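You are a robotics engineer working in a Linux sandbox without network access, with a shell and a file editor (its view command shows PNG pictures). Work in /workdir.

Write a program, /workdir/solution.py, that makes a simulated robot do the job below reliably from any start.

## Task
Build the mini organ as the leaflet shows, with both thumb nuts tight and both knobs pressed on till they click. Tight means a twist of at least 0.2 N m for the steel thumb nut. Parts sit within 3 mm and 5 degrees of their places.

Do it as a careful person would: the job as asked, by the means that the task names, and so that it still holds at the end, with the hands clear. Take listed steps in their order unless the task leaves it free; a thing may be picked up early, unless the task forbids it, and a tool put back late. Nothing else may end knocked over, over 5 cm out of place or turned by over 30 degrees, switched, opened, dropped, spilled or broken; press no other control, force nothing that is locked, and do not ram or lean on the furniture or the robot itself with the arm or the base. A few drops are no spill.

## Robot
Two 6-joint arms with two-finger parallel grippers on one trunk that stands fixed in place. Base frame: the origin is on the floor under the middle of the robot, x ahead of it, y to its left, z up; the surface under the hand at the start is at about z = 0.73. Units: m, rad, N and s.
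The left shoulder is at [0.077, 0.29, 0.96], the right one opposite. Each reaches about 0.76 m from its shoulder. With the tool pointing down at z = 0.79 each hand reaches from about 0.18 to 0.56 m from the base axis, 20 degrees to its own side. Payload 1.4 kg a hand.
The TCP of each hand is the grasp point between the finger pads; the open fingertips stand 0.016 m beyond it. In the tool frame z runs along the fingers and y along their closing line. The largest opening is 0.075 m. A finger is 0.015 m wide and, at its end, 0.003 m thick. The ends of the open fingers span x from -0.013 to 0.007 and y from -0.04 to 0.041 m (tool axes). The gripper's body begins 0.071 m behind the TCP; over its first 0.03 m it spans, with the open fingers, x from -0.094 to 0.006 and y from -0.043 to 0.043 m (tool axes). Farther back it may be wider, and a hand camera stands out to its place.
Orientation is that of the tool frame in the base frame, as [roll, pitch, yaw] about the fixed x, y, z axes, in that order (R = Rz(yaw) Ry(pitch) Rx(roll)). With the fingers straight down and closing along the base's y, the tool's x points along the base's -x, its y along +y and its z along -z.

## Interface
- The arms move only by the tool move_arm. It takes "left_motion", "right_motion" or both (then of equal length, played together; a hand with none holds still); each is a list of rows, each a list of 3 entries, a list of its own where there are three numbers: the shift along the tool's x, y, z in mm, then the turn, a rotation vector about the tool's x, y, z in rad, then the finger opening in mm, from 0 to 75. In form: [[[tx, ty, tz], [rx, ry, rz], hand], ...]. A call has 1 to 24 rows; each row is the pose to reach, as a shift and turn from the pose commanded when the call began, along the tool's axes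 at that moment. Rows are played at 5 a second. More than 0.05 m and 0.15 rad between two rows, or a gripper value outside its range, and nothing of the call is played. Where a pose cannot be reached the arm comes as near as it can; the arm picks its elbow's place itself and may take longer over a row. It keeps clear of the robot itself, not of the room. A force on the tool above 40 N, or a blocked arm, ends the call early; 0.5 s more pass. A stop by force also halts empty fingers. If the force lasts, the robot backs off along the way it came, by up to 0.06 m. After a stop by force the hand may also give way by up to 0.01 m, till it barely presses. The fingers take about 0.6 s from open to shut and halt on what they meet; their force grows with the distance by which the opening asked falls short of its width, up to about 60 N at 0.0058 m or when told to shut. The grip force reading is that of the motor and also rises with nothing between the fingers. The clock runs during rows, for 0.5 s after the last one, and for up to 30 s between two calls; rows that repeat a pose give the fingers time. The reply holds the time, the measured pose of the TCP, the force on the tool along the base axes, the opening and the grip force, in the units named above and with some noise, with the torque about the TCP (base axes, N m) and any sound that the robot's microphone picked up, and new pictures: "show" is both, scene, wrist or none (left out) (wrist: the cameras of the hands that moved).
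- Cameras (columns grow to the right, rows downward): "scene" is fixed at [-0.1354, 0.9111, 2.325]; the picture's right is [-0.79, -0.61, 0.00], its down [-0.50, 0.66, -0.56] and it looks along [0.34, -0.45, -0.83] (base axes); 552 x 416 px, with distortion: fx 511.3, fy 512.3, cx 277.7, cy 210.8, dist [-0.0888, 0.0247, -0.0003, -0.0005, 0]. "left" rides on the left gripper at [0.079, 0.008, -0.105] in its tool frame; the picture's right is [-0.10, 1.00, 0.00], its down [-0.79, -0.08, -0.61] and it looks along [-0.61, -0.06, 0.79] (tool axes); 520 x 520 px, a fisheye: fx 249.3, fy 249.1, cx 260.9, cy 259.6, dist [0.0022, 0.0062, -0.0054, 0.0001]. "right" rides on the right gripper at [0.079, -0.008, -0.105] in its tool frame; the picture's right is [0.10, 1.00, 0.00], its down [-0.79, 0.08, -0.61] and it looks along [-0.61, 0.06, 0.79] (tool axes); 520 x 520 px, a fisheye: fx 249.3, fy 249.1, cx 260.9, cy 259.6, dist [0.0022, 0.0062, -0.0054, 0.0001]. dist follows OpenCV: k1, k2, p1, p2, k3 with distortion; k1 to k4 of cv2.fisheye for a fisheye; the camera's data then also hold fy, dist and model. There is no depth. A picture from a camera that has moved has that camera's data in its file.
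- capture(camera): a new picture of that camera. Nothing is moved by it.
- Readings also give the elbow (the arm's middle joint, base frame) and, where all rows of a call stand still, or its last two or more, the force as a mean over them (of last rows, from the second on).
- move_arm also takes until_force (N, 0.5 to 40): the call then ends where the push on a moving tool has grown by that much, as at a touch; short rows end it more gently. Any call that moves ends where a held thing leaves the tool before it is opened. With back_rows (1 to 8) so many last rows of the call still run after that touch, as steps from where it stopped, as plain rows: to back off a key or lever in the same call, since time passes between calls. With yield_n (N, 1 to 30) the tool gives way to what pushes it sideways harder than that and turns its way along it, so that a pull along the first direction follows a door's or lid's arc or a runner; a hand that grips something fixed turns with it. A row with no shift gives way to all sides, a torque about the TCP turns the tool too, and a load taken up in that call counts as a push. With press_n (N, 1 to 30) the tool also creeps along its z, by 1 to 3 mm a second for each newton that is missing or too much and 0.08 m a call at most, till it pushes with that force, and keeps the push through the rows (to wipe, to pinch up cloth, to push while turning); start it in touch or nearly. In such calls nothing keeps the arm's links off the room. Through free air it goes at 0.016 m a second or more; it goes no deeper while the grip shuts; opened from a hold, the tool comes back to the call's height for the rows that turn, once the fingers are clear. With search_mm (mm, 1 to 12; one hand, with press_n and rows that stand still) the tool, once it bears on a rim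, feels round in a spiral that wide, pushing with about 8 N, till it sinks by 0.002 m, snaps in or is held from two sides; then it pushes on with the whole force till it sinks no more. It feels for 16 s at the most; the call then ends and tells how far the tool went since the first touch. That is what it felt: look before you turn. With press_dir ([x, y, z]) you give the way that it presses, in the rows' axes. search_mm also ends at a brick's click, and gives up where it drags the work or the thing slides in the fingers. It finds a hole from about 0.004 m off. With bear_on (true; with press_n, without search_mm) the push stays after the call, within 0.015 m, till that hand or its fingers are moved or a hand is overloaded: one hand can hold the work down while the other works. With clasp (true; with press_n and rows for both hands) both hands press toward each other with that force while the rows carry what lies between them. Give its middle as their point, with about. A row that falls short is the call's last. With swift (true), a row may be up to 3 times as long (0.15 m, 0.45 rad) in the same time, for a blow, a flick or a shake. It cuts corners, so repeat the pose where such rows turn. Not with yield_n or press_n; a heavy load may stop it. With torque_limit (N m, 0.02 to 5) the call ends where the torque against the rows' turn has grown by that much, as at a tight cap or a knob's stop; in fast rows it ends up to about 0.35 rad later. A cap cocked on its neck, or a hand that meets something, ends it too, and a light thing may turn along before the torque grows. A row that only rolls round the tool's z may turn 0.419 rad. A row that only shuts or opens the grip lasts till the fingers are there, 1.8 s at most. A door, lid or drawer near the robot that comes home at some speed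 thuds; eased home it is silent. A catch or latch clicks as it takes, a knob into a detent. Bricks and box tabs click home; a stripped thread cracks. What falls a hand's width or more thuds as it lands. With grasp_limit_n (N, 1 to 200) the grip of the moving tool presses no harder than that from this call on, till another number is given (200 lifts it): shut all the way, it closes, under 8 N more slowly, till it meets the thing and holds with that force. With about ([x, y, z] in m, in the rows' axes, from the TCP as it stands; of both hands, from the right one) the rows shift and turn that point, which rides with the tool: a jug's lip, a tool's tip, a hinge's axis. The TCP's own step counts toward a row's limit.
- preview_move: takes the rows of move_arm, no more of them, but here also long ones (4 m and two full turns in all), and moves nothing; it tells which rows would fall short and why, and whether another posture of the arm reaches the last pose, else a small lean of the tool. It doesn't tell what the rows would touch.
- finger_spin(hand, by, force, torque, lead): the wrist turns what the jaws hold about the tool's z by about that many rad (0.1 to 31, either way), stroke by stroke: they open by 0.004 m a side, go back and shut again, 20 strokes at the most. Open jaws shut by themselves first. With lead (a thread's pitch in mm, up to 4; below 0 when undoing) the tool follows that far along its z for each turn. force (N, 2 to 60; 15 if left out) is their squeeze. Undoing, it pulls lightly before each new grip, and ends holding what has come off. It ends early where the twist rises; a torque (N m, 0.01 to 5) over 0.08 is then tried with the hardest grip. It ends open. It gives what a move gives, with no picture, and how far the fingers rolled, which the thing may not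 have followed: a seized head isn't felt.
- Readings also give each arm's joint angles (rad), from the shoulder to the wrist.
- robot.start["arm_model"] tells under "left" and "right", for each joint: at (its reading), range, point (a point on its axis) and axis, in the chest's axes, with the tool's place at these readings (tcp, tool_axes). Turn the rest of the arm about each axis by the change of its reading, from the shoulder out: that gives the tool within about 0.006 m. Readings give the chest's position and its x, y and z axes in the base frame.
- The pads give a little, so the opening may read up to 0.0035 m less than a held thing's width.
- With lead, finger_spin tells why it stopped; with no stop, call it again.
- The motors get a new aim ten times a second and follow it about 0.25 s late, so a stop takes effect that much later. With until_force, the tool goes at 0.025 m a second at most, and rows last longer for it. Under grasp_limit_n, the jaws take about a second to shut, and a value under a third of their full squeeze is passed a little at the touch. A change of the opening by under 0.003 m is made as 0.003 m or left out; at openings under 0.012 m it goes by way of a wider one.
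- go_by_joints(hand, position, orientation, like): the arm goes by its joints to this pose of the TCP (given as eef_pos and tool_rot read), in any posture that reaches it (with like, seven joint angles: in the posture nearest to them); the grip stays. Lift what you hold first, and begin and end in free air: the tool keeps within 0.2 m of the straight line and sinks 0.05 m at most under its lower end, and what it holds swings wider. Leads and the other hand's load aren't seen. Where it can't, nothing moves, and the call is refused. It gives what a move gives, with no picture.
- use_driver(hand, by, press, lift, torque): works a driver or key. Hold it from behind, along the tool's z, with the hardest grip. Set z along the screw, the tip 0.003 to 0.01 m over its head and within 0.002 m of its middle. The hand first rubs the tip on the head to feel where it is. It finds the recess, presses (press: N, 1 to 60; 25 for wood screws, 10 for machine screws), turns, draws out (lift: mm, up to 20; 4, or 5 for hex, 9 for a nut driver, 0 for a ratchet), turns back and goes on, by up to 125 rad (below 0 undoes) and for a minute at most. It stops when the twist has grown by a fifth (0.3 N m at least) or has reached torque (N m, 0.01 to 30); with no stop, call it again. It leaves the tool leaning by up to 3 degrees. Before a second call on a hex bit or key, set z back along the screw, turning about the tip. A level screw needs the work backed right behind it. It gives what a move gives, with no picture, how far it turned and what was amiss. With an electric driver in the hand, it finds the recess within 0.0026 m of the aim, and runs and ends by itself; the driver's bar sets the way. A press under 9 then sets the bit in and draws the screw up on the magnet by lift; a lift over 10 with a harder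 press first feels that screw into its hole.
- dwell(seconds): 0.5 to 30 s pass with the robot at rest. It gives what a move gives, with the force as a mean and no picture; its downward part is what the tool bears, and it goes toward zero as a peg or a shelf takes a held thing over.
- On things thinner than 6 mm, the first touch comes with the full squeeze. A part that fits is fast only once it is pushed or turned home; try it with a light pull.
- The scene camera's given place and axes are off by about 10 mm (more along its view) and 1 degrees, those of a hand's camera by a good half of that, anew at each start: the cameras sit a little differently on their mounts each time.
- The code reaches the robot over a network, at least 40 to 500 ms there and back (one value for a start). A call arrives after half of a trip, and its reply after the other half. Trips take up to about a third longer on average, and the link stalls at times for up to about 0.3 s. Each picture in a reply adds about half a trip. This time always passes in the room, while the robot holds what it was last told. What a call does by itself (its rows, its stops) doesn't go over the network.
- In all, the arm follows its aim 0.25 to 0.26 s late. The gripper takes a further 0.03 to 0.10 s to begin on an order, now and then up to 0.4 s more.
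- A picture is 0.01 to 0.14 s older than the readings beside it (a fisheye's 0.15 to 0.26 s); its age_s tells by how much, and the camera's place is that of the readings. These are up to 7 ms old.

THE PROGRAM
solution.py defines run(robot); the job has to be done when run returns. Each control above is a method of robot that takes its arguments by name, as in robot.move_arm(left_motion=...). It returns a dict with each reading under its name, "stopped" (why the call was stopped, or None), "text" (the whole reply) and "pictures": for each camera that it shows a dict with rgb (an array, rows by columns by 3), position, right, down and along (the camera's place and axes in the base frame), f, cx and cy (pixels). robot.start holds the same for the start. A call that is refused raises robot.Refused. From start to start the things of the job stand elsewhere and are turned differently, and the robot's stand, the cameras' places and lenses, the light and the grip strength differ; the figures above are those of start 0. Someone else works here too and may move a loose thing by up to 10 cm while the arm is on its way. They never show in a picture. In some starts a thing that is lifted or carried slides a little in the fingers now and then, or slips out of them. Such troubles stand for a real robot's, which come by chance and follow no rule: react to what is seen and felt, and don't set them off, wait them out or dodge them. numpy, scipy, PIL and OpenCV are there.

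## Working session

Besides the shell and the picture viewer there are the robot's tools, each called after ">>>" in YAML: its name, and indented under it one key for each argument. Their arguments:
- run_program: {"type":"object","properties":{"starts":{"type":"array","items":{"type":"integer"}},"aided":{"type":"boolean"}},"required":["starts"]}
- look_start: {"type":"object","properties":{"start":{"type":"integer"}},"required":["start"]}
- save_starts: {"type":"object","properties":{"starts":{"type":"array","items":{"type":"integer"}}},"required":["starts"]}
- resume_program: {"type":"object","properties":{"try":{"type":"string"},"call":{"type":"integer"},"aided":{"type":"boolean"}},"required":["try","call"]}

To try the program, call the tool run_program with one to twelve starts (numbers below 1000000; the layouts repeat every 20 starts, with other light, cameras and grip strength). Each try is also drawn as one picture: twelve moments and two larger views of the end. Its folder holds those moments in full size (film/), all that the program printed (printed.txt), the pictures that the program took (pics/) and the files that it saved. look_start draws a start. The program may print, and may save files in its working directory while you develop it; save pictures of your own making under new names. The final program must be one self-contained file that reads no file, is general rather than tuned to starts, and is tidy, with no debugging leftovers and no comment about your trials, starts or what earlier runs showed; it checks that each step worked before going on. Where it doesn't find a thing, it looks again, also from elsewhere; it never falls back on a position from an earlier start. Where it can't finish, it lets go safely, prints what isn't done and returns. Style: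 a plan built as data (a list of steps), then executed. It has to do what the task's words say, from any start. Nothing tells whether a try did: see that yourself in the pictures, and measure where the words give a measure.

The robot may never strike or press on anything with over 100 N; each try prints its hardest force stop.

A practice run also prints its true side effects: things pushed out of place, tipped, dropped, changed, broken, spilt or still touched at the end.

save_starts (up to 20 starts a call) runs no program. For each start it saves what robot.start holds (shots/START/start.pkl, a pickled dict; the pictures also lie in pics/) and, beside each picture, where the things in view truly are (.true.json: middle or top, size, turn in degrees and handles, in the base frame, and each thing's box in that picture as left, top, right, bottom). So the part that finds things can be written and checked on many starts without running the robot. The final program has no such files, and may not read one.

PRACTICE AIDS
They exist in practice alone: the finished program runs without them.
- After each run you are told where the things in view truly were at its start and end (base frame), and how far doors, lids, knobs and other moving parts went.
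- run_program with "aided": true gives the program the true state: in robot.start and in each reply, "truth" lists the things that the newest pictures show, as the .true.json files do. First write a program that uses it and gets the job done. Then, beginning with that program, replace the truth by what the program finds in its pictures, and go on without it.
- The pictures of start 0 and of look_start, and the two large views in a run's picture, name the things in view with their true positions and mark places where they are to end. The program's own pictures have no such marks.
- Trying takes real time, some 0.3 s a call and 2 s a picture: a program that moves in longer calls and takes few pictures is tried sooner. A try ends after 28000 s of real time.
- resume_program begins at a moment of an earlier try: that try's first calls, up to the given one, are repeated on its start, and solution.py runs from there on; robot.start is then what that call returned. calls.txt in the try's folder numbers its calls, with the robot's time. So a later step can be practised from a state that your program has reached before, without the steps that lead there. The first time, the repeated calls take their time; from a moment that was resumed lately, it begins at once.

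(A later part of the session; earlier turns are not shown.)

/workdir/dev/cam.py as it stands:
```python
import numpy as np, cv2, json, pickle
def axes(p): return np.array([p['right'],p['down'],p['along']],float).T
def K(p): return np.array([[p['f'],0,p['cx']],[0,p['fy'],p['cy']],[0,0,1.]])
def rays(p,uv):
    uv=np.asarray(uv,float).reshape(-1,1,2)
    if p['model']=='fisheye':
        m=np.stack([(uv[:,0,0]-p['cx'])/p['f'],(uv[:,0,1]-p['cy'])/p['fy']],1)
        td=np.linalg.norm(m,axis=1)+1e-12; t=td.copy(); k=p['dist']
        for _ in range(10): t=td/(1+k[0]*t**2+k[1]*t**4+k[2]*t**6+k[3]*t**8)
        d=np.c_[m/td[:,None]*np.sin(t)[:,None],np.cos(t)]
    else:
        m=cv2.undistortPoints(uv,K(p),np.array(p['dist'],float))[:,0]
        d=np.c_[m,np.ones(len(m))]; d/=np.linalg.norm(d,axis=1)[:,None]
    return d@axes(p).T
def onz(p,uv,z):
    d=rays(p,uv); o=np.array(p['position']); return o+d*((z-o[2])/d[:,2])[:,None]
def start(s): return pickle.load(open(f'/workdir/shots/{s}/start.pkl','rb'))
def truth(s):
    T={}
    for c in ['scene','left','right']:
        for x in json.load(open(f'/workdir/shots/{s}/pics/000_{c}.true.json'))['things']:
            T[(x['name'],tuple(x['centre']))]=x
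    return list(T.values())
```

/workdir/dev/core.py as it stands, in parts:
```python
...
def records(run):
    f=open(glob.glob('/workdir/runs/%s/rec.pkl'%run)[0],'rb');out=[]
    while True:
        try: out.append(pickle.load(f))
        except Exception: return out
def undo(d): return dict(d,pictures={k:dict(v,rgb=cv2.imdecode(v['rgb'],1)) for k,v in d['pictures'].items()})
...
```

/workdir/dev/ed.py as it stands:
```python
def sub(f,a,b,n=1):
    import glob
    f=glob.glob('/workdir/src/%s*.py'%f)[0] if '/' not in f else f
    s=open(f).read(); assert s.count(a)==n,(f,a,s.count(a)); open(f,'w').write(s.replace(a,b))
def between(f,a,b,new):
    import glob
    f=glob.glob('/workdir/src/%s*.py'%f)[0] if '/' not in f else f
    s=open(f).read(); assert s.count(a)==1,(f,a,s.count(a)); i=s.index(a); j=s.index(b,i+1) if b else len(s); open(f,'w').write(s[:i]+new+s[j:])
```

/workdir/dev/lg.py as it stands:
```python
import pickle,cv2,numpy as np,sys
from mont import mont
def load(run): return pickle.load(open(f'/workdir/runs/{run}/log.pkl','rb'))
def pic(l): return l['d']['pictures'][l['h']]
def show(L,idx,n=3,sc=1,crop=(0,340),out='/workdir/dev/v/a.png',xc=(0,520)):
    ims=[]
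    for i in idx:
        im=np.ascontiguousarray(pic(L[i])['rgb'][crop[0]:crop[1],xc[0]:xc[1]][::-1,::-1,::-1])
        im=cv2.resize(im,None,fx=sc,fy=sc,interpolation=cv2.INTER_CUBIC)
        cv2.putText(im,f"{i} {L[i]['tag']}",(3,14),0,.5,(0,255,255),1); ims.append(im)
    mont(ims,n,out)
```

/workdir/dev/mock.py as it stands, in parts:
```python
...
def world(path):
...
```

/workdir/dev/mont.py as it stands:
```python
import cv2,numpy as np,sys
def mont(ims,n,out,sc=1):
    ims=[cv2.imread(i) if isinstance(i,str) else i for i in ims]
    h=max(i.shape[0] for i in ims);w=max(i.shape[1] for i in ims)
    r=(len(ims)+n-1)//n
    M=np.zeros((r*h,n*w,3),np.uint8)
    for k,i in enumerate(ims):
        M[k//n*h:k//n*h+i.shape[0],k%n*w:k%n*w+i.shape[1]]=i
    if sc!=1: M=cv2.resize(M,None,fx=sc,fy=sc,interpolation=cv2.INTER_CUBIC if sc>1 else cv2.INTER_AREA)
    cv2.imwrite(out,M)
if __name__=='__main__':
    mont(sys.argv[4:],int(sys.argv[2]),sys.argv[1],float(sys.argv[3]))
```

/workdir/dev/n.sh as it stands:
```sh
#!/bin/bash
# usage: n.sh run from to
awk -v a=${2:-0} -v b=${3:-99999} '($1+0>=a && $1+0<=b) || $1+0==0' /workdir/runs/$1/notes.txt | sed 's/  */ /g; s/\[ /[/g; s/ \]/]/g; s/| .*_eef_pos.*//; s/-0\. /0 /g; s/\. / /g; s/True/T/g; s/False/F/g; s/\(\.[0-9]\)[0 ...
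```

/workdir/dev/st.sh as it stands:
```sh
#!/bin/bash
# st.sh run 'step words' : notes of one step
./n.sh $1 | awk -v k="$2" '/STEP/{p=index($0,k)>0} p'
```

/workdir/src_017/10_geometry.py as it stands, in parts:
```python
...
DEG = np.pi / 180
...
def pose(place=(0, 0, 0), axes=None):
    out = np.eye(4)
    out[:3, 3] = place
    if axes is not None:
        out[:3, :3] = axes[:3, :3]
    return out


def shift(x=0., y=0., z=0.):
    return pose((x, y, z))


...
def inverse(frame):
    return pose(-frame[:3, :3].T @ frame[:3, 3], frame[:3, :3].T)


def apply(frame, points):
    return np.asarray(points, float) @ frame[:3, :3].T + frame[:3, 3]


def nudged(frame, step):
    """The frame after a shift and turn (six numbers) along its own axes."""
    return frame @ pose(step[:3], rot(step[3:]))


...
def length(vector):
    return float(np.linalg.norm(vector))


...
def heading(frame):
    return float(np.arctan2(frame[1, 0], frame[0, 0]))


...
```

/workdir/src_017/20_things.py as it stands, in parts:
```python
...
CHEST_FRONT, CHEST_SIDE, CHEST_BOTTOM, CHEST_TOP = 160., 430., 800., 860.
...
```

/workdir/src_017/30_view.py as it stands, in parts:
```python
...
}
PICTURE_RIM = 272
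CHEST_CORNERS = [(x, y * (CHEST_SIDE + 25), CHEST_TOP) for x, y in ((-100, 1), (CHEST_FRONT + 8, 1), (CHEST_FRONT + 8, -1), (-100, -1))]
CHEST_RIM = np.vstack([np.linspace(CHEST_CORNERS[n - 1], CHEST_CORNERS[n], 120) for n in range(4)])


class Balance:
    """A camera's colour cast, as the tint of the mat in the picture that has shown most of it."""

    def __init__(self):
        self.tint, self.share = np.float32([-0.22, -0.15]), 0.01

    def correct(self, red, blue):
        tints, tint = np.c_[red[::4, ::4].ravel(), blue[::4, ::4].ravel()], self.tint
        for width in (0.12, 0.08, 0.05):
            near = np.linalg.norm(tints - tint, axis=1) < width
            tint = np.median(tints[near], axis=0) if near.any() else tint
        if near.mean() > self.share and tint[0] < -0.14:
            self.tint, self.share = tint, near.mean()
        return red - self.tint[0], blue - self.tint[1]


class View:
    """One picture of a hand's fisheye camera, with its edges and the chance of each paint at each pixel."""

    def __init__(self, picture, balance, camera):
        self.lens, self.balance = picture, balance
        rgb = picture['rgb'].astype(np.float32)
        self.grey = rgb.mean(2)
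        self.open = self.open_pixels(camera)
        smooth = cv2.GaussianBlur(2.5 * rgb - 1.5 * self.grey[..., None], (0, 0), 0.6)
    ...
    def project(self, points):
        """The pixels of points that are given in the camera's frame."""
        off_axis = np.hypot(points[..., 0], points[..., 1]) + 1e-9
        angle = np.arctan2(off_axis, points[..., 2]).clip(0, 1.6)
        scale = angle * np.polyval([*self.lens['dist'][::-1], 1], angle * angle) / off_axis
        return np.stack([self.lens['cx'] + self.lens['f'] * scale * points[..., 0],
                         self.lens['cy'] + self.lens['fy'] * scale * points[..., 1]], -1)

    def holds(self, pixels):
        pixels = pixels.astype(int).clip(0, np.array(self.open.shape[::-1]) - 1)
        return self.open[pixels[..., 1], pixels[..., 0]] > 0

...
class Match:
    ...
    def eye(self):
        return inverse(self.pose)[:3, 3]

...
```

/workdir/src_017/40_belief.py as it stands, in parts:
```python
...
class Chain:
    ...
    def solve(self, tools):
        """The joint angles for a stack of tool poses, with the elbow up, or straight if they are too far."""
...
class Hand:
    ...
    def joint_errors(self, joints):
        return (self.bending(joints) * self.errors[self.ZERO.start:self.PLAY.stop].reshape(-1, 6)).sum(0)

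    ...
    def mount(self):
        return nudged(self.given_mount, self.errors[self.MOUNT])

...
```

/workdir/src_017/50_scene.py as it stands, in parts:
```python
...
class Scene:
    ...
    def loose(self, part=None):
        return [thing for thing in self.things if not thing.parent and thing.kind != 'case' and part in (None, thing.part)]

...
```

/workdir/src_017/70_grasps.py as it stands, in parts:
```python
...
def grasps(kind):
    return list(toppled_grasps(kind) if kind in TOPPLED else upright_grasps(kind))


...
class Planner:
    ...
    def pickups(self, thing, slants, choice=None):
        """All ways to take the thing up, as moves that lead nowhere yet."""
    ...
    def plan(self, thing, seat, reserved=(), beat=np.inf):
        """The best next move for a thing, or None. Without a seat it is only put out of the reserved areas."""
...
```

View /workdir/dev/v/a.png

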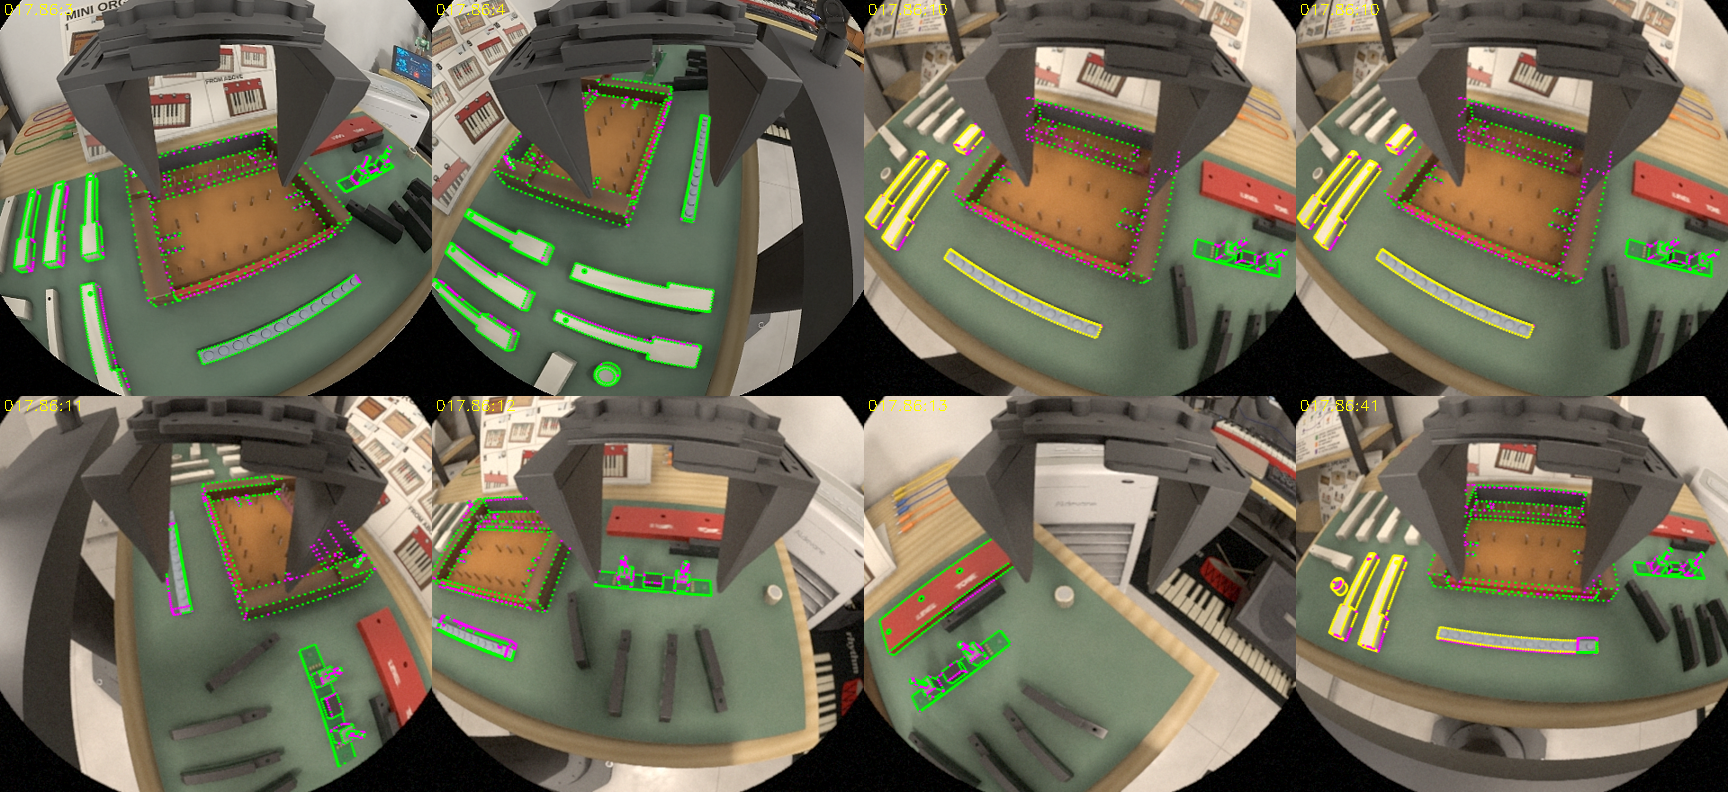

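```bash
cd /workdir/dev; cat > t36.py <<'E'
from core import *
# mat tint in each run, per camera (using the mat pixel from known geometry)
def job(run):
    R=records(run);out={}
    calls={r[1]:r for r in R if r[0]=='call'}
    for r in R:
        if r[0]=='look' and r[1]<=16:
            c=calls[r[1]]; 
            if r[2] not in c[4]['pictures']: continue
            p=undo(c[4])['pictures'][r[2]]
            rgb=cv2.GaussianBlur(p['rgb'].astype(np.float32),(0,0),1.)+8
            l=np.log(rgb);t=np.c_[(l[...,0]-l[...,1])[::4,::4].ravel(),(l[...,2]-l[...,1])[::4,::4].ravel()]
            v=View(p,Balance(),r[4]['camera'])
            case=[x[1] for x in r[4]['things'] if x[0]=='case']
            if not case: continue
            pts=apply(pose(case[0][:3,3]),[(x,y,0) for x in range(-120,60,6) for y in list(range(-330,-140,6))+list(range(140,330,6))])
            px=v.project(apply(inverse(r[4]['camera']),pts));ok=v.holds(px)&(px[:,1]<240);px=px[ok].astype(int)
            if len(px)<100: continue
            q=l[px[:,1],px[:,0]];f=l[385:400,200:300].reshape(-1,3)
            out.setdefault(r[2],[]).append([np.median(q[:,0]-q[:,1]),np.median(q[:,2]-q[:,1]),np.median(q[:,1]),np.median(f[:,0]-f[:,1]),np.median(f[:,2]-f[:,1])])
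    return run,{k:np.median(v,0) for k,v in out.items()}
if __name__=='__main__':
    import multiprocessing as mp
    seen={}
    for r in sorted(glob.glob('/workdir/runs/*/rec.pkl')):
        n=r.split('/')[-2]
        if n.count('_')==1 and os.path.getsize(r)>3e6: seen[n.split('start')[1]]=n
    for run,o in mp.Pool(2).imap(job,list(seen.values())): print(run,*o.values())
E
python t36.py
```

```text
012_start0 [-0.21 -0.13  4.46 -0.01  0.01] [-0.21 -0.14  4.36  0.01 -0.  ]
015_start1 [-0.21 -0.15  4.6   0.02 -0.06] [-0.26 -0.13  4.49 -0.04  0.01]
008_start10 [-0.18 -0.21  4.54  0.03 -0.07] [-0.2  -0.21  4.34  0.02 -0.12]
015_start11 [-0.18 -0.14  4.52  0.03 -0.03] [-0.23 -0.11  4.56 -0.01  0.03]
012_start12 [-0.22 -0.16  4.49  0.01 -0.06] [-0.22 -0.14  4.51 -0.   -0.  ]
012_start14 [-0.19 -0.15  4.51  0.02 -0.01] [-0.23 -0.13  4.43 -0.02  0.01]
008_start15 [-0.19 -0.17  4.67  0.01 -0.04] [-0.16 -0.16  4.68  0.06 -0.01]
012_start18 [-0.21 -0.15  4.65  0.01 -0.05] [-0.22 -0.14  4.85  0.01 -0.01]
011_start19 [-0.2  -0.09  4.47  0.01  0.02] [-0.25 -0.12  4.62 -0.03  0.02]
011_start2 [-0.18 -0.16  4.27  0.03 -0.05] [-0.24 -0.12  4.5  -0.02  0.02]
012_start3 [-0.18 -0.17  4.49  0.04 -0.06] [-0.18 -0.18  4.59  0.04 -0.04]
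011_start8 [-0.17 -0.18  4.7   0.04 -0.06] [-0.2  -0.2   4.55  0.03 -0.06]
012_start4 [-0.16 -0.2   4.44  0.05 -0.09] [-0.16 -0.21  4.72  0.06 -0.07]
012_start13 [-0.17 -0.17  4.27  0.05 -0.04] [-0.16 -0.18  4.51  0.06 -0.04]
012_start5 [-0.23 -0.11  4.49 -0.01 -0.03] [-0.23 -0.1   4.4  -0.01  0.03]
012_start6 [-0.22 -0.14  4.61 -0.02 -0.  ] [-0.26 -0.12  4.62 -0.03 -0.01]
012_start7 [-0.21 -0.16  4.57 -0.   -0.03] [-0.23 -0.14  4.59 -0.01 -0.03]
012_start9 [-0.2  -0.13  4.5   0.01  0.01] [-0.23 -0.09  4.53 -0.02  0.05]
013_start42 [-0.16 -0.18  4.5   0.06 -0.08] [-0.19 -0.17  4.72  0.02 -0.03]
013_start43 [-0.23 -0.12  4.43 -0.01 -0.  ] [-0.25 -0.11  4.54 -0.03  0.  ]
013_start46 [-0.15 -0.24  4.67  0.06 -0.14] [-0.2  -0.2   4.72  0.02 -0.08]
015_start48 [-0.25 -0.12  4.54 -0.02 -0.04] [-0.25 -0.1   4.56 -0.03  0.04]
015_start49 [-0.2  -0.12  4.49  0.03 -0.03] [-0.25 -0.08  4.26 -0.03  0.02]
013_start50 [-0.19 -0.17  4.56  0.03 -0.07] [-0.17 -0.18  4.75  0.05 -0.04]
015_start52 [-0.15 -0.17  4.51  0.07 -0.07] [-0.2  -0.15  4.57  0.02 -0.01]
015_start54 [-0.22 -0.17  4.29 -0.02 -0.03] [-0.21 -0.19  4.49  0.01 -0.08]
013_start56 [-0.24 -0.16  4.38 -0.02 -0.04] [-0.25 -0.15  4.68 -0.03 -0.  ]
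013_start57 [-0.35 -0.04  4.48 -0.12  0.05] [-0.24 -0.11  4.56 -0.01 -0.01]
013_start58 [-0.17 -0.17  4.65  0.04 -0.02] [-0.21 -0.15  4.75  0.01 -0.02]
013_start59 [-0.17 -0.16  4.39  0.03 -0.02] [-0.2  -0.15  4.55  0.03 -0.03]
016_start60 [-0.2  -0.11  4.43  0.02 -0.02] [-0.22 -0.11  4.48 -0.02  0.02]
016_start61 [-0.21 -0.14  4.6  -0.    0.  ] [-0.25 -0.13  4.5  -0.01 -0.01]
016_start64 [-0.13 -0.18  4.64  0.08 -0.05] [-0.19 -0.14  4.71  0.03  0.  ]
016_start65 [-0.21 -0.1   4.51 -0.01  0.03] [-0.21 -0.11  4.41  0.    0.03]
016_start67 [-0.22 -0.15  4.7  -0.   -0.03] [-0.2  -0.13  4.56  0.02  0.01]
016_start68 [-0.23 -0.13  4.57 -0.02  0.01] [-0.21 -0.13  4.65  0.01  0.02]
016_start70 [-0.2  -0.11  4.31  0.01  0.02] [-0.18 -0.12  4.43  0.04  0.01]
016_start71 [-0.23 -0.15  4.58 -0.02 -0.02] [-0.22 -0.18  4.64 -0.   -0.04]
016_start73 [-0.19 -0.15  4.56  0.03 -0.03] [-0.24 -0.15  4.67 -0.02 -0.03]
016_start75 [-0.21 -0.15  4.46  0.   -0.03] [-0.21 -0.18  4.57  0.02 -0.06]
016_start78 [-0.28 -0.15  4.45 -0.07 -0.03] [-0.21 -0.18  4.63  0.01 -0.05]
016_start79 [-0.18 -0.15  4.51  0.02 -0.01] [-0.17 -0.15  4.68  0.05 -0.02]
017_start81 [-0.21 -0.12  4.54  0.02 -0.01] [-0.21 -0.14  4.53  0.   -0.  ]
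017_start82 [-0.24 -0.14  4.44 -0.02 -0.05] [-0.21 -0.13  4.48  0.01 -0.  ]
017_start83 [-0.25 -0.1   4.56 -0.02 -0.01] [-0.24 -0.13  4.58 -0.02 -0.01]
017_start86 [-0.16 -0.19  4.49  0.04 -0.06] [-0.13 -0.23  4.62  0.09 -0.11]
017_start87 [-0.19 -0.12  4.57  0.03 -0.03] [-0.19 -0.13  4.65  0.03 -0.01]
017_start88 [-0.24 -0.12  4.54 -0.04  0.01] [-0.17 -0.18  4.67  0.05 -0.04]
017_start89 [-0.16 -0.18  4.55  0.06 -0.07] [-0.21 -0.16  4.49  0.01 -0.06]
017_start91 [-0.2  -0.16  4.67  0.01 -0.02] [-0.21 -0.15  4.63  0.02 -0.03]
017_start92 [-0.19 -0.17  4.62  0.02 -0.03] [-0.22 -0.17  4.59  0.   -0.03]
017_start93 [-0.19 -0.2   4.59  0.02 -0.08] [-0.22 -0.19  4.58 -0.01 -0.05]
017_start95 [-0.18 -0.17  4.66  0.03 -0.04] [-0.2  -0.17  4.62  0.02 -0.04]
017_start98 [-0.2  -0.18  4.68  0.01 -0.05] [-0.2  -0.19  4.77  0.02 -0.06]
```

```bash
cd /workdir/dev; cat ed.py; python - <<'E'
from ed import *
between('30','class Balance:','class View:','''class Balance:
    """A camera's colour cast, as the tint of the mat in the picture that has shown most of it.

    The gripper is grey and shows in every picture, which gives a first guess.
    """

    MAT_OVER_GREY = np.float32([-0.215, -0.125])

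    def __init__(self):
        self.tint, self.share = None, 0.01

    def correct(self, red, blue):
        tint = guess = np.median(np.dstack([red, blue])[GRIPPER_PIXELS], axis=(0, 1)) + self.MAT_OVER_GREY
        tints = np.c_[red[::4, ::4].ravel(), blue[::4, ::4].ravel()]
        for width in (0.1, 0.07, 0.05):
            near = np.linalg.norm(tints - tint, axis=1) < width
            tint = np.median(tints[near], axis=0) if near.any() else tint
        if near.mean() > self.share and length(tint - guess) < 0.08:
            self.tint, self.share = tint, near.mean()
        tint = guess if self.tint is None else self.tint
        return red - tint[0], blue - tint[1]


''')
sub('30',"PICTURE_RIM = 272\n","PICTURE_RIM = 272\nGRIPPER_PIXELS = np.s_[385:400, 200:320]\n")
E
grep -n "class View" -B6 ../src/30_view.py; UPTO=24 python t4.py False 017_start86 013_start57 016_start64 013_start46; W=130 ./n.sh 017_start92 14 400 | grep -v search | head -60
```

```text
def sub(f,a,b,n=1):
    import glob
    f=glob.glob('/workdir/src/%s*.py'%f)[0] if '/' not in f else f
    s=open(f).read(); assert s.count(a)==n,(f,a,s.count(a)); open(f,'w').write(s.replace(a,b))
def between(f,a,b,new):
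    import glob
    f=glob.glob('/workdir/src/%s*.py'%f)[0] if '/' not in f else f
    s=open(f).read(); assert s.count(a)==1,(f,a,s.count(a)); i=s.index(a); j=s.index(b,i+1) if b else len(s); open(f,'w').write(s[:i]+new+s[j:])
42-        if near.mean() > self.share and length(tint - guess) < 0.08:
43-            self.tint, self.share = tint, near.mean()
44-        tint = guess if self.tint is None else self.tint
45-        return red - tint[0], blue - tint[1]
46-
47-
48:class View:
57 1112321502200000000000000 26s  miss [] unsure []
86 1112321611200000000001000 32s  (nut o 262 373 t0) (black 594 394 t21) miss [] unsure []
64 1112321512200000000000000 24s  miss [] unsure []
46 1112321511200000000001000 25s  (nut o 263 376 t0) miss [] unsure []
 0 0 STEP find the parts
 15 88 STEP draw the case within reach
 15 88 handy [343.7 6.2] from [383.7 26.2]
 16 95 pick case T moved [0 0 0 0 0 0.] miss [-0.1 2.9 0.4]
 18 100 pick case T moved [-0.1 0 0 0 0 0.] miss [0.3 0.3 -0.]
 20 104 shut [-1.5 -0.2 -1.6 0.1 0.1 0.1] gap 5.8 of 6.0 54.8
 21 107 pulled [1.3 2.9 -0.] [-0.6 -1.4 0.4] [4.9, 2.1, 1.2]
 25 118 case at [346.8 9.2 737.6] -0.9
 25 118 STEP lay the board in
 25 118 PLAN ('board', [339.0, -290.0], 'right', 'cost 1.1', [0.0, 0.0, 9.0], 'pitch 20', F)
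 26 125 pick board T moved [-0.3 -0.6 0 0 0 -0.] miss [-2.5 -1.8 -0.]
 28 129 pick board T moved [-0.5 -0.7 0 0.1 0 -0.1] miss [0.3 0.7 -0.9]
 30 134 shut [1.1 -1.1 -0.3 0.1 0.4 -0.] gap 22.9 of 23.8 32.5
 32 142 carry TT [-1.1 -0.1 0.4 -0.1 1.2 -0.1] at [0.3 -0.3 36.5 0.3 1.1 -0.2]
 33 144 carry TT [-1.1 -0.1 0.5 -0.1 1.4 -0.1] at [-0.6 -0.6 11.2 0 0.4 -0.1]
 34 147 carry TT [-1.2 -0.1 0.5 -0.1 1.5 -0.1] at [-0.3 -0.3 0.4 0.1 -0.2 -0.2]
 36 152 SEATED board T [-0.2 -0.5 -0.7 0.1 -0.4 -0.]
 36 152 STEP lay the contact strip in
 36 152 PLAN None
 38 164 PLAN None
 38 164 RAKE None
 61 272 STUCK the strip cannot be reached
 61 272 PLAN None
 63 284 PLAN None
 63 284 RAKE None
 64 292 things + ['nut'] - []
 64 292 verify nut [564 170.9]
 80 369 things + ['nut upside down'] - []
 80 369 verify nut upside down [566 191.9]
 90 418 STUCK the strip cannot be reached
 90 418 PLAN None
 92 430 PLAN None
 92 430 RAKE None
115 536 STUCK the strip cannot be reached
115 536 PLAN None
117 548 PLAN None
117 548 RAKE None
133 625 things + ['knob on its side'] - []
133 625 verify knob on its side [567.1 193.8]
135 636 things + [] - ['knob on its side']
143 674 STUCK the strip cannot be reached
143 674 FAILED lay the contact strip in
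143 674 STEP draw the case on, now that there is more room
143 674 handy [347 8.1] from [347 8.1]
143 674 STEP put the low C key on its pins
143 674 PLAN ('C/F key', [435.0, 262.0], 'left', 'cost 1.2', [-8.0, 3.0, 10.0], 'pitch 5', F)
145 685 pick C/F key T moved [0 0 0 0 0 -0.] miss [-0.9 -0.4 -1.8]
146 688 pick C/F key T moved [0 0 0 0 0 -0.] miss [1.5 0.1 0.3]
148 693 shut [-0.8 -0.6 -0.4 0.1 0 -0.1] gap 15.5 of 16.6 54.8
149 699 carry TT [0.5 0 0.9 -0.5 0.2 -0.3] at [-0.8 0.4 48.3 -0.6 0.1 -0.1]
150 702 carry TT [0.5 0 0.9 -0.5 0.1 -0.3] at [0.1 0.2 25.3 0.1 0.2 -0.2]
151 704 carry TT [0.5 0 0.9 -0.5 0 -0.3] at [-0.3 -0.5 13.3 0.1 0.2 -0.2]
152 706 carry TT [0.5 0 0.8 -0.5 0 -0.3] at [-0.1 -0.5 7.3 -0.1 0 -0.2]
154 711 SEATED C/F key T [-0.1 -0.6 -0.4 -0.3 -0.6 -0.1]
154 711 STEP put the F key on its pins
154 711 PLAN ('C/F key', [239.0, 213.0], 'left', 'cost 4.0', [22.0, 3.0, 8.0], 'pitch -30', [480.0, 88.0])
155 717 pick C/F key T moved [0 0 0 0 0 0.] miss [0.5 0.1 -0.6]
156 720 pick C/F key T moved [0 0 0 0 0 0.] miss [0.7 0.5 -0.]
158 724 shut [-0.3 -0.5 -1.5 0.1 -0.3 0.2] gap 15.7 of 16.6 55.7
161 734 carry TT [-1.1 -0.1 1.5 0.4 -0.2 -0.5]multiprocessing.pool.RemoteTraceback: 
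"""
Traceback (most recent call last):
  File "/workdir/dev/t4.py", line 31, in job
    def job(run): return replay(run,int(run.split('start')[1]),V)
                         ~~~~~~^^^^^^^^^^^^^^^^^^^^^^^^^^^^^^^^^^
  File "/workdir/dev/t4.py", line 30, in replay
    return topmap(sc,s,2.5),ims
           ~~~~~~^^^^^^^^^^
  File "/workdir/dev/core.py", line 43, in topmap
    col={'white':(180,180,180),'hole':(0,0,255),None:(100,100,100),'grey':(255,255,0),'black':(0,0,0)}.get(so.paint) or PC[so.paint]
                                                                                                                        ~~^^^^^^^^^^
KeyError: 'ribbed'
"""

The above exception was the direct cause of the following exception:

Traceback (most recent call last):
  File "/workdir/dev/t4.py", line 36, in <module>
    res=mp.Pool(2).map(job,runs,1);mont([r[0] for r in res],4,'v/b.png');ims=[i for r in res for i in r[1]]
KeyError: 'ribbed'
```

```bash
cd /workdir/dev; sed -i "s/'grey':(255,255,0),/'grey':(255,255,0),'ribbed':(255,255,0),/" core.py; cat mock.py | head -60; ls ../runs/017_start92/snap* | head -5; python v.py -s 1.3 -n 3 -c 0,400,60,460 017.92:15,38,3; W=130 ./st.sh 015_start52 "contact strip" | head; W=130 ./st.sh 012_start12 "contact strip" | head -5
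```

```text
"""smoke test without pictures: mock.py run snap"""
from core import *
import types
exec(open('rec.py').read().split('class _P')[1].join(['import pickle as _pk\nclass _P','']).split('def snap')[0])
np.set_printoptions(precision=1,suppress=True,linewidth=200)
class Mock:
    class Refused(Exception): pass
    def __init__(s): s.t=0;s.n=0;s.turned=0
    def attach(s,w): s.w=w;s.d=dict(w.arms[0].reply);s.cmd={a.name:a.command for a in w.arms}
    def capture(s,camera): return dict(pictures={camera:None})
    def move_arm(s,**kw):
        h='left' if 'left_motion' in kw else 'right';a=s.w.arms[h=='right'];rows=kw[h+'_motion'];assert 1<=len(rows)<=24,len(rows)
        P=[s.cmd[h]]+[nudged(s.cmd[h],np.r_[r[0],r[1]]) for r in rows];k=3 if kw.get('swift') else 1
        for p,q in zip(P,P[1:]): o=offset(p,q);assert length(o[:3])<=50*k and length(o[3:])<=.15*k,(o,kw.keys())
        assert 0<=rows[-1][2]<=75
        s.cmd[h]=c=P[-1];j=a.chain.solve(c)[0];s.t+=.2*len(rows)+1;s.n+=1;gap=rows[-1][2]
        fr=sys._getframe()
        while fr and 'move' not in fr.f_locals: fr=fr.f_back
        if gap==0: gap=fr.f_locals['move'].grasp.width-1 if fr else 23
        if kw.get('torque_limit'): s.turned+=1
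        if gap>60: s.turned=0
        s.d=dict(s.d,stopped=None,text='',pictures={h:None} if kw.get('show') else {},t=s.t,heard='snap' if s.n%2 else '',**{h+'_eef_pos':c[:3,3]/1000,h+'_tool_rot':Rotation.from_matrix(c[:3,:3]).as_euler('xyz'),h+'_finger_gap':gap/1000,h+'_joint angles':np.insert(j,2,0),h+'_wrist_torque':[0,0,.6*(s.turned>1)]})
        return s.d
def _look(self,arm,target=None,search=False):
    arm.picture()
    if target and target.kind=='nut' and target.parent is self.scene.case: target.local=shift(z=-.4)@target.local
    return types.SimpleNamespace(found=set(self.scene.things),matches={})
Watcher.look=_look;Arm.yielding=lambda *a:np.zeros(6)
def world(path):
    r=Mock();w=unsnap(path,r);w=w[0] if isinstance(w,tuple) else w
    for a in w.arms: a.robot=r
    [w.scene.forget(t) for t in w.scene.loose() if hasattr(t,'seen_from') and not t.sure and w.scene.surplus(t.part)>0]
    r.attach(w);w.last_move=None
    for a in w.arms: a.sounds='';a.usable=(a.chain.limits+(0.02,-0.02)).T
    w.scene.surveyed=True;w.scene.last_loss=None
    for t in w.scene.things: t.failed_grasps=[];t.seen_from=[np.zeros(3),np.ones(3)*99]
    return r,w
if __name__=='__main__':
    r,w=world(sorted(glob.glob('/workdir/runs/%s/snap*'%sys.argv[1].replace('.','_start')))[0]);START=int(sys.argv[3])
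    exec(open(sys.argv[2]).read());import core;[setattr(core,k,v) for k,v in list(globals().items()) if k.isupper()];snap=lambda *a:0;w.survey=lambda:0;Builder=lambda r:w
    experiment(r);print('done',r.n,r.t)
../runs/017_start92/snap_0015.pkl
../runs/017_start92/snap_0025.pkl
../runs/017_start92/snap_0036.pkl
../runs/017_start92/snap_0143.pkl
../runs/017_start92/snap_0154.pkl
017.92 15 [('case', None, '0.78 0.77 0.98 0.50 1.00 1.16')]
017.92 38 [('case', None, '0.75 0.80 1.00 0.50 0.57 1.14')]
017.92 3 [('case', None, '0.74 0.83 0.99 0.50 0.77 1.25')]
 44 134 STEP lay the contact strip in
 44 134 PLAN ('strip', [227.0, 24.0], 'left', 'cost 2.1', [0.0, 0.0, 1.0], 'pitch 5', F)
 47 147 pick strip T moved [0.1 -0.1 0 0 0 -0.] miss [-0.1 1.1 -0.3]
 49 150 pick strip T moved [0.1 -0.1 0 -0.1 0 0.] miss [1.2 1 -0.6]
 51 153 shut [-0.5 -0.5 0.7 0 -0.2 -0.2] gap 13.6 of 13.8 14.4
 52 158 carry TT [0.3 -0.4 -0.6 0.1 0.9 0.] at [-0.3 -1.5 31.6 0.4 1.3 -0.4]
 53 160 carry TT [0.3 -0.4 -0.4 0.2 1 -0.] at [-0.7 1.7 5.3 0.2 0.2 -0.]
 54 162 carry TT [0.3 -0.8 -0.5 0.3 1.1 0.] at [-0.7 0.9 5.9 0.5 0.1 0.]
 55 163 carry TT [0.2 -0.5 -1.5 -0.8 1 0.1] at [1.3 -1.6 2 -1.5 -0.5 0.1]
 55 163 NOT ON strip [1.2 -1.6 -0.3 1.5 -1.5 4.3]
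```

View /workdir/dev/v/a.png

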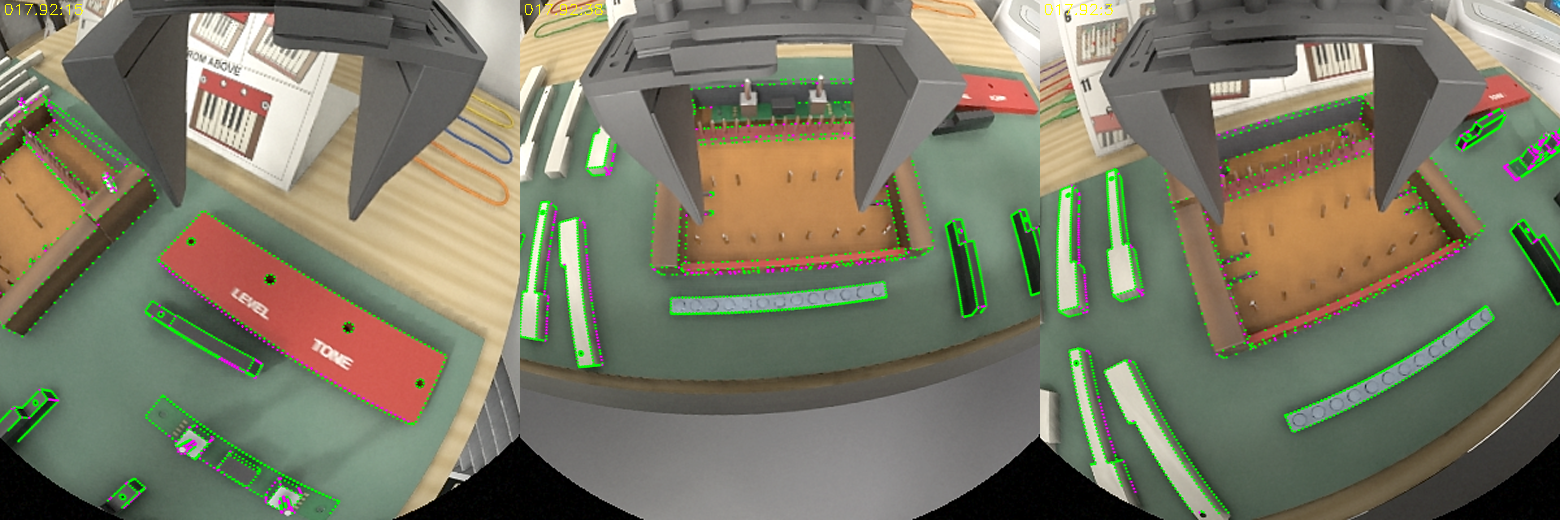

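```bash
cd /workdir/dev; cat > t37.py <<'E'
from mock import *
for sn in ('0015','0036'):
    r,w=world('/workdir/runs/017_start92/snap_%s.pkl'%sn)
    t=w.scene.loose('strip')[0];P=w.planner
    print(t.pose[:3,3],heading(t.pose)/DEG,w.scene.case.pose[:3,3],[a.errors[a.BASE] for a in w.arms])
    for sl in (P.SLANTS[:1],P.SLANTS[1:]):
        ms=P.pickups(t,sl);print(len(ms),[(round(m.cost,1),m.arm.name,apply(m.grasp.tool,(0,0,16)).round().tolist(),round(np.arcsin(-m.grasp.tool[2,0])/DEG),round(heading(m.taken@inverse(m.grasp.tool))/DEG)) for m in sorted(ms,key=lambda m:m.cost)[:6]])
    print(P.plan(t,shift(-29,0,12)) is not None)
    for g in grasps('strip'):
      for a in w.arms:
        self=a;tools=(t.pose@g.tool)[None]
        base, flange = (inverse(nudged(np.eye(4), self.errors[part])) for part in (self.BASE, self.FLANGE))
        joints = self.chain.solve(base @ tools @ flange) - self.joint_errors(self.chain.home)
        spare = np.minimum(joints - self.chain.limits[:, 0], self.chain.limits[:, 1] - joints).min(1) - 0.04
        bent = joints[:, 2] - 0.61
        x, y, z, _ = (tools @ np.c_[self.mount[:, 3], self.OUTLINE.T]).transpose(1, 0, 2)
        radii = np.r_[26, np.zeros(len(self.OUTLINE))]
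        over_or_under = np.maximum(z - CHEST_TOP, CHEST_BOTTOM - z).clip(0)
        off_chest = np.maximum(np.hypot((x - CHEST_FRONT).clip(0), over_or_under), abs(y) - CHEST_SIDE - 20) - radii - 9
        off_shoulder = np.hypot(x - self.chain.points[0, 0], y - self.chain.points[0, 1]) - radii - 74
        own_side = tools[:, 1, 3] * self.side + (tools[:, 0, 3] - 180).clip(50, 220)
        margins = np.array([spare / 0.15, bent / 0.4, off_chest.min(1) / 15, off_shoulder.min(1) / 20, own_side / 100])
        if margins.min()>-0.15 and sn=='0036': print(a.name,apply(g.tool,(0,0,16)).round(),round(heading(g.tool)/DEG),round(np.arcsin(-g.tool[2,0])/DEG),margins.ravel().round(2).tolist(),off_chest.argmin())
E
python t37.py
```

```text
[228.6  27.1 738. ] 179.66535691241393 [383.7  26.2 736.4] [array([29. ,  5.3, -1.4, -0. , -0. ,  0. ]), array([ 6.5,  3.4, -0.3, -0. , -0. ,  0. ])]
0 []
22 [(np.float64(3.1), 'left', [0.0, -25.0, 3.0], -20, 18), (np.float64(3.2), 'left', [0.0, 0.0, 3.0], -20, 18), (np.float64(3.7), 'left', [0.0, -50.0, 3.0], -20, -18), (np.float64(4.0), 'left', [0.0, 0.0, 2.0], -10, 18), (np.float64(4.0), 'left', [0.0, -25.0, 2.0], -10, 18), (np.float64(4.1), 'left', [0.0, -25.0, 3.0], -20, -18)]
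True
[228.2  26.6 738. ] 179.62241201942427 [346.6   8.3 737.1] [array([28.8,  5.1, -1.5, -0. , -0. ,  0. ]), array([ 6.6,  3.8, -1.8,  0. , -0. ,  0. ])]
0 []
0 []
False
```

```bash
cd /workdir/dev; sed -i 's/margins.min()>-0.15/margins.min()>-0.45/' t37.py; python t37.py | tail -32; python - <<'E'
from mock import *
r,w=world('/workdir/runs/017_start92/snap_0036.pkl')
for a in w.arms: print(a.chain.limits.T, a.joint_errors(a.chain.home)/DEG)
E
```

```text
left [ 0. 50.  4.] -90 45 [3.29, 4.78, -0.2, 7.41, 0.38] 24
right [ 0. 50.  4.] 90 -37 [0.41, 1.09, -0.19, 11.3, 0.64] 21
right [ 0. 50.  3.] 90 -30 [1.63, 1.6, -0.19, 10.98, 0.65] 21
right [ 0. 50.  3.] 90 -20 [3.25, 2.24, -0.19, 9.94, 0.68] 21
right [ 0. 50.  2.] 90 -10 [4.8, 2.8, -0.2, 8.99, 0.71] 21
right [ 0. 50.  1.] 90 0 [6.32, 3.32, -0.2, 8.13, 0.73] 21
right [ 0. 50.  1.] 90 5 [6.52, 3.56, -0.21, 7.75, 0.75] 21
right [ 0. 50.  2.] 90 10 [5.9, 3.8, -0.21, 7.4, 0.76] 21
right [ 0. 50.  3.] 90 20 [4.72, 4.24, -0.22, 6.82, 0.79] 21
right [ 0. 50.  3.] 90 30 [3.64, 4.65, -0.22, 6.37, 0.81] 21
right [ 0. 50.  4.] 90 38 [2.86, 4.94, -0.2, 6.12, 0.83] 23
right [ 0. 50.  4.] 90 45 [2.26, 5.16, -0.2, 5.98, 0.85] 23
left [  0. -50.   4.] -90 -37 [1.88, 1.99, -0.18, 8.93, 1.17] 22
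left [  0. -50.   3.] -90 -30 [2.91, 2.37, -0.17, 8.91, 1.19] 22
left [  0. -50.   3.] -90 -20 [4.33, 2.89, -0.17, 8.09, 1.21] 22
left [  0. -50.   2.] -90 -10 [5.72, 3.37, -0.19, 7.18, 1.24] 24
left [  0. -50.   1.] -90 0 [5.81, 3.83, -0.19, 6.4, 1.27] 24
left [  0. -50.   1.] -90 5 [5.23, 4.05, -0.18, 6.07, 1.28] 24
left [  0. -50.   2.] -90 10 [4.67, 4.26, -0.18, 5.78, 1.29] 24
left [  0. -50.   3.] -90 20 [3.62, 4.66, -0.17, 5.3, 1.32] 24
left [  0. -50.   3.] -90 30 [2.65, 5.02, -0.16, 4.97, 1.35] 24
left [  0. -50.   4.] -90 38 [1.97, 5.27, -0.16, 4.79, 1.36] 24
left [  0. -50.   4.] -90 45 [1.46, 5.46, -0.15, 4.51, 1.38] 24
right [  0. -50.   3.] 90 -20 [-0.08, -0.16, -0.15, 14.25, -0.32] 21
right [  0. -50.   2.] 90 -10 [2.59, 1.16, -0.15, 13.19, -0.29] 21
right [  0. -50.   1.] 90 0 [4.6, 1.98, -0.16, 12.22, -0.27] 21
right [  0. -50.   1.] 90 5 [5.53, 2.32, -0.16, 11.78, -0.25] 21
right [  0. -50.   2.] 90 10 [6.44, 2.64, -0.17, 11.37, -0.24] 21
right [  0. -50.   3.] 90 20 [7.46, 3.21, -0.17, 10.67, -0.21] 21
right [  0. -50.   3.] 90 30 [6.11, 3.72, -0.18, 10.12, -0.19] 21
right [  0. -50.   4.] 90 38 [5.15, 4.08, -0.15, 9.81, -0.17] 23
right [  0. -50.   4.] 90 45 [4.42, 4.35, -0.16, 9.62, -0.15] 23
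[[-2.6 -1.5  0.  -1.5  0.  -2.1]
 [ 3.   2.1  3.1  1.5  3.1  2.1]] [ 0.   1.2 -0.1  2.2 -0.9  1. ]
[[-2.6 -1.5  0.  -1.5  0.  -2.1]
 [ 3.   2.1  3.1  1.5  3.1  2.1]] [0.1 0.4 0.  0.8 1.8 2.2]
```

```bash
cd /workdir/dev; grep -l preview_move *.py; cat x6.py | head -30; ls ../runs | head -30; grep -h "as far as" ../runs/01[5-7]*/notes.txt | cut -c1-250 | head
```

```text
x5.py
def spiral(r0,r1,d0,d1,per=6):
    return [((r*np.cos(n*2*np.pi/per),r*np.sin(n*2*np.pi/per)),d) for n,(r,d) in enumerate(zip(np.linspace(r0,r1,21),np.linspace(d0,d1,21)))]
def zig(a,b,d0,d1,sw=0):
    return [((a*(-1)**(n//2),y)[::-1 if sw else 1],d) for n,(y,d) in enumerate(zip(np.linspace(-b,b,21),np.linspace(d0,d1,21)))]
RUBS=dict(S1=spiral(2,6,2,4),S2=spiral(3,9,2,5),Z1=zig(7,4,2,4),S3=spiral(3,10,5,7))
def trials(w,move,names):
    arm=move.arm;kind=move.thing.kind;entry=w.ENTRIES[kind][0];rg=np.random.default_rng(START)
    for name in names:
        a=rg.uniform(0,6.3);aim=2.6*np.array([np.cos(a),np.sin(a)])*(name!='0')
        for h in (4,3,2.5):
            w.carry(move,arm.go,w.over_seat(move,entry+h,aim))
            if abs(w.misfit(move)[:,:2]-aim).max()<.9: break
        pre=w.misfit(move)[0]
        w.carry(move,arm.go,w.over_seat(move,entry-6,aim),touching=True);m0=w.misfit(move)[0];m1=None
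        if m0[2]>entry-3:
            if name=='search':
                d=arm.robot.move_arm(**{arm.name+'_motion':[[[0,0,0],[0,0,0],0]]*3},press_n=6,search_mm=6,press_dir=(arm.pose[:3,:3].T@-UP).tolist(),show='wrist')
                note('SEARCH',d['text'][:400].replace('\n',' | '));arm.take_reply(d);arm.command=arm.reading;arm.trail=np.zeros(6);w.look(arm)
                note('RESULT',kind,name,aim,pre,m0,w.misfit(move)[0])
                p0=arm.reading;arm.play([arm.command],touching=True);note('still',offset(p0,arm.reading))
                return
            if name in RUBS:
                arm.sweep([w.over_seat(move,entry-d,aim+p)@inverse(move.thing.local) for p,d in RUBS[name]])
                w.carry(move,arm.go,w.over_seat(move,entry-7,aim),touching=True);m1=w.misfit(move)[0]
        note('RESULT',kind,name,aim,pre,m0,m1)
        arm.go(shift(z=entry+7-w.misfit(move)[:,2].mean())@arm.pose,touching=True)
def experiment(r):
    w=Builder(r);plan=make_plan();by={s.name:s for s in plan}
    def do(s):
        note('STEP',s.name);ok=attempt(r,w,s);snap(w);note('OK' if ok else 'FAILED',s.name)
002_start1
003_start14
004_start11
005_start11
005_start12
005_start4
006_start18
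007_start11
008_start0
008_start1
008_start10
008_start11
008_start12
008_start14
008_start15
008_start18
008_start19
008_start2
008_start3
008_start8
009_start0
009_start1
009_start11
009_start14
010_start20
010_start21
010_start22
010_start23
011_start0
011_start1
```

```bash
cd /workdir/dev; W=130 ./n.sh 017_start82 | grep -E "handy|case at|STUCK|STROKES|pulled|case"; W=130 ./st.sh 017_start82 "right thumb" | grep -v search | head -30;  W=130 ./st.sh 017_start82 "draw the" | grep -v search | head -30
```

```text
 2 8 things + ['case'] - []
 17 86 STEP draw the case within reach
 17 86 handy [408.8 -10.1] from [538.8 19.9]
 28 123 pick case T moved [0 0 0 0 0 0.] miss [0.8 1.4 1.6]
 30 130 pick case T moved [0 0 0 0 0 0.] miss [-1.1 -1.2 0.6]
 34 140 pulled [4.3 0.5 -0.2] [-0.3 -0.2 -0.3] [6.3, 0.8, 0.3]
 38 151 case at [414.2 -9.9 737.7] -0.4
 60 214 STUCK the strip has slipped out of the fingers
 76 262 STEP draw the case on, now that there is more room
 76 262 handy [413.7 -10.] from [413.7 -10.]
224 669 STUCK the black key has slipped out of the fingers
392 1189 STUCK the cover does not go on
424 1273 STROKES left 1.6 -1.9
482 1463 STUCK the nut has slipped out of the fingers
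506 1520 STUCK the nut cannot be reached for turning
508 1523 STUCK the nut cannot be reached for turning
508 1523 STUCK the nut cannot be reached for turning
461 1400 STEP screw the right thumb nut tight
461 1400 PLAN ('nut', [409.0, 466.0], 'left', 'cost 7.6', [0.0, 0.0, 8.0], 'pitch 38', [408.0, -176.0])
463 1408 pick nut T moved [0 0 0 -0.1 0 -0.1] miss [-3.9 0.5 0.7]
464 1411 pick nut T moved [0 0 0 -0.1 0 -0.1] miss [-0.1 -1 -0.7]
466 1415 shut [0.4 2.1 -1.6 0 0.2 -0.3] gap 23.5 of 24.0 52.7
468 1426 carry TF [-0.7 -1.1 1.2 -0.3 0.2 -0.]
471 1432 PLAN ('nut', [411.0, -176.0], 'right', 'cost 0.0', [0.0, 0.0, 4.0], 'pitch 0', F)
474 1446 pick nut T moved [0.1 0.5 -0.1 0 0 0.2] miss [0.3 -0.5 1.1]
475 1448 pick nut T moved [0 0.6 -0.2 0 0 0.5] miss [-0.3 -0.7 -0.6]
477 1452 shut [0 -0.7 -0.6 0 0.1 0.4] gap 22.3 of 24.0 52.2
477 1452 DROP nut [403.7 -176.4 811.]
482 1463 STUCK the nut has slipped out of the fingers
486 1473 things + ['nut'] - []
486 1473 verify nut [419.4 -180.4]
487 1476 verify nut [419.5 -180.4]
488 1479 PLAN ('nut', [419.0, -180.0], 'right', 'cost 0.0', [0.0, 0.0, 4.0], 'pitch 0', F)
489 1484 pick nut T moved [0.1 -0.1 -0.1 0 0 -0.3] miss [-0.9 1.8 1.]
490 1487 pick nut T moved [0.1 -0.1 -0.1 0 0 0.4] miss [-0.5 1 0.2]
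492 1490 shut [0.3 0.8 -2.1 -0.2 0.1 -0.1] gap 22.2 of 24.0 53.3
494 1497 carry TF [0.3 0.4 2.2 -0.2 -0.1 -0.] at [-2.6 0 34 0 0.3 -0.]
495 1499 carry TF [0.3 0.5 2.1 -0.2 -0.1 -0.] at [24.3 -0.4 11.2 -0.1 0.2 0.1]
497 1503 carry TF [0.3 0.5 2.3 -0.2 -0.1 -0.] at [23.7 0.7 -0.4 0 0.2 0.1]
497 1503 touch 72.6 [0.4, 0.7, 3.5]
499 1507 carry TF [0.5 0.6 2.6 -0.2 0 -0.] at [-0.2 0.5 11.4 0.1 0.1 0.1]
501 1511 carry TF [0.5 0.6 2.6 -0.1 0.1 0.] at [-0.4 -0.1 9 0 0 -0.1]
501 1511 touch 81.6 [-1.2, -0.9, 3.2]
504 1516 carry TF [0.5 0.6 2.8 -0.1 0.2 0.] at [1.3 0.5 6.2 -0.1 0.1 0.1]
504 1516 touch 78.6 [-1.0, -0.1, 2.3]
506 1520 STUCK the nut cannot be reached for turning
508 1523 STUCK the nut cannot be reached for turning
 17 86 STEP draw the case within reach
 17 86 handy [408.8 -10.1] from [538.8 19.9]
 17 86 PLAN ('strip', [387.0, 6.0], 'left', 'cost 4.0', [0.0, 0.0, 1.0], 'pitch 5', [420.0, 388.0])
 19 95 pick strip T moved [0 -0.2 -0.1 0.1 0 0.] miss [-1.1 -0.1 -0.4]
 20 98 pick strip T moved [0.1 -0.4 -0.1 0.1 0 0.] miss [-1.5 -1.1 -0.6]
 22 102 shut [0.7 -0.6 -0.2 0.1 0 -0.] gap 13.1 of 13.8 15.0
 24 110 carry TT [0 0.4 -1.1 -1.1 0 -0.4]
 28 123 pick case T moved [0 0 0 0 0 0.] miss [0.8 1.4 1.6]
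 30 130 pick case T moved [0 0 0 0 0 0.] miss [-1.1 -1.2 0.6]
 33 135 shut [-1.6 -0.2 -1.2 -0.2 0 0.3] gap 5.8 of 6.0 52.8
 34 140 pulled [4.3 0.5 -0.2] [-0.3 -0.2 -0.3] [6.3, 0.8, 0.3]
 38 151 case at [414.2 -9.9 737.7] -0.4
 76 262 STEP draw the case on, now that there is more room
 76 262 handy [413.7 -10.] from [413.7 -10.]
```

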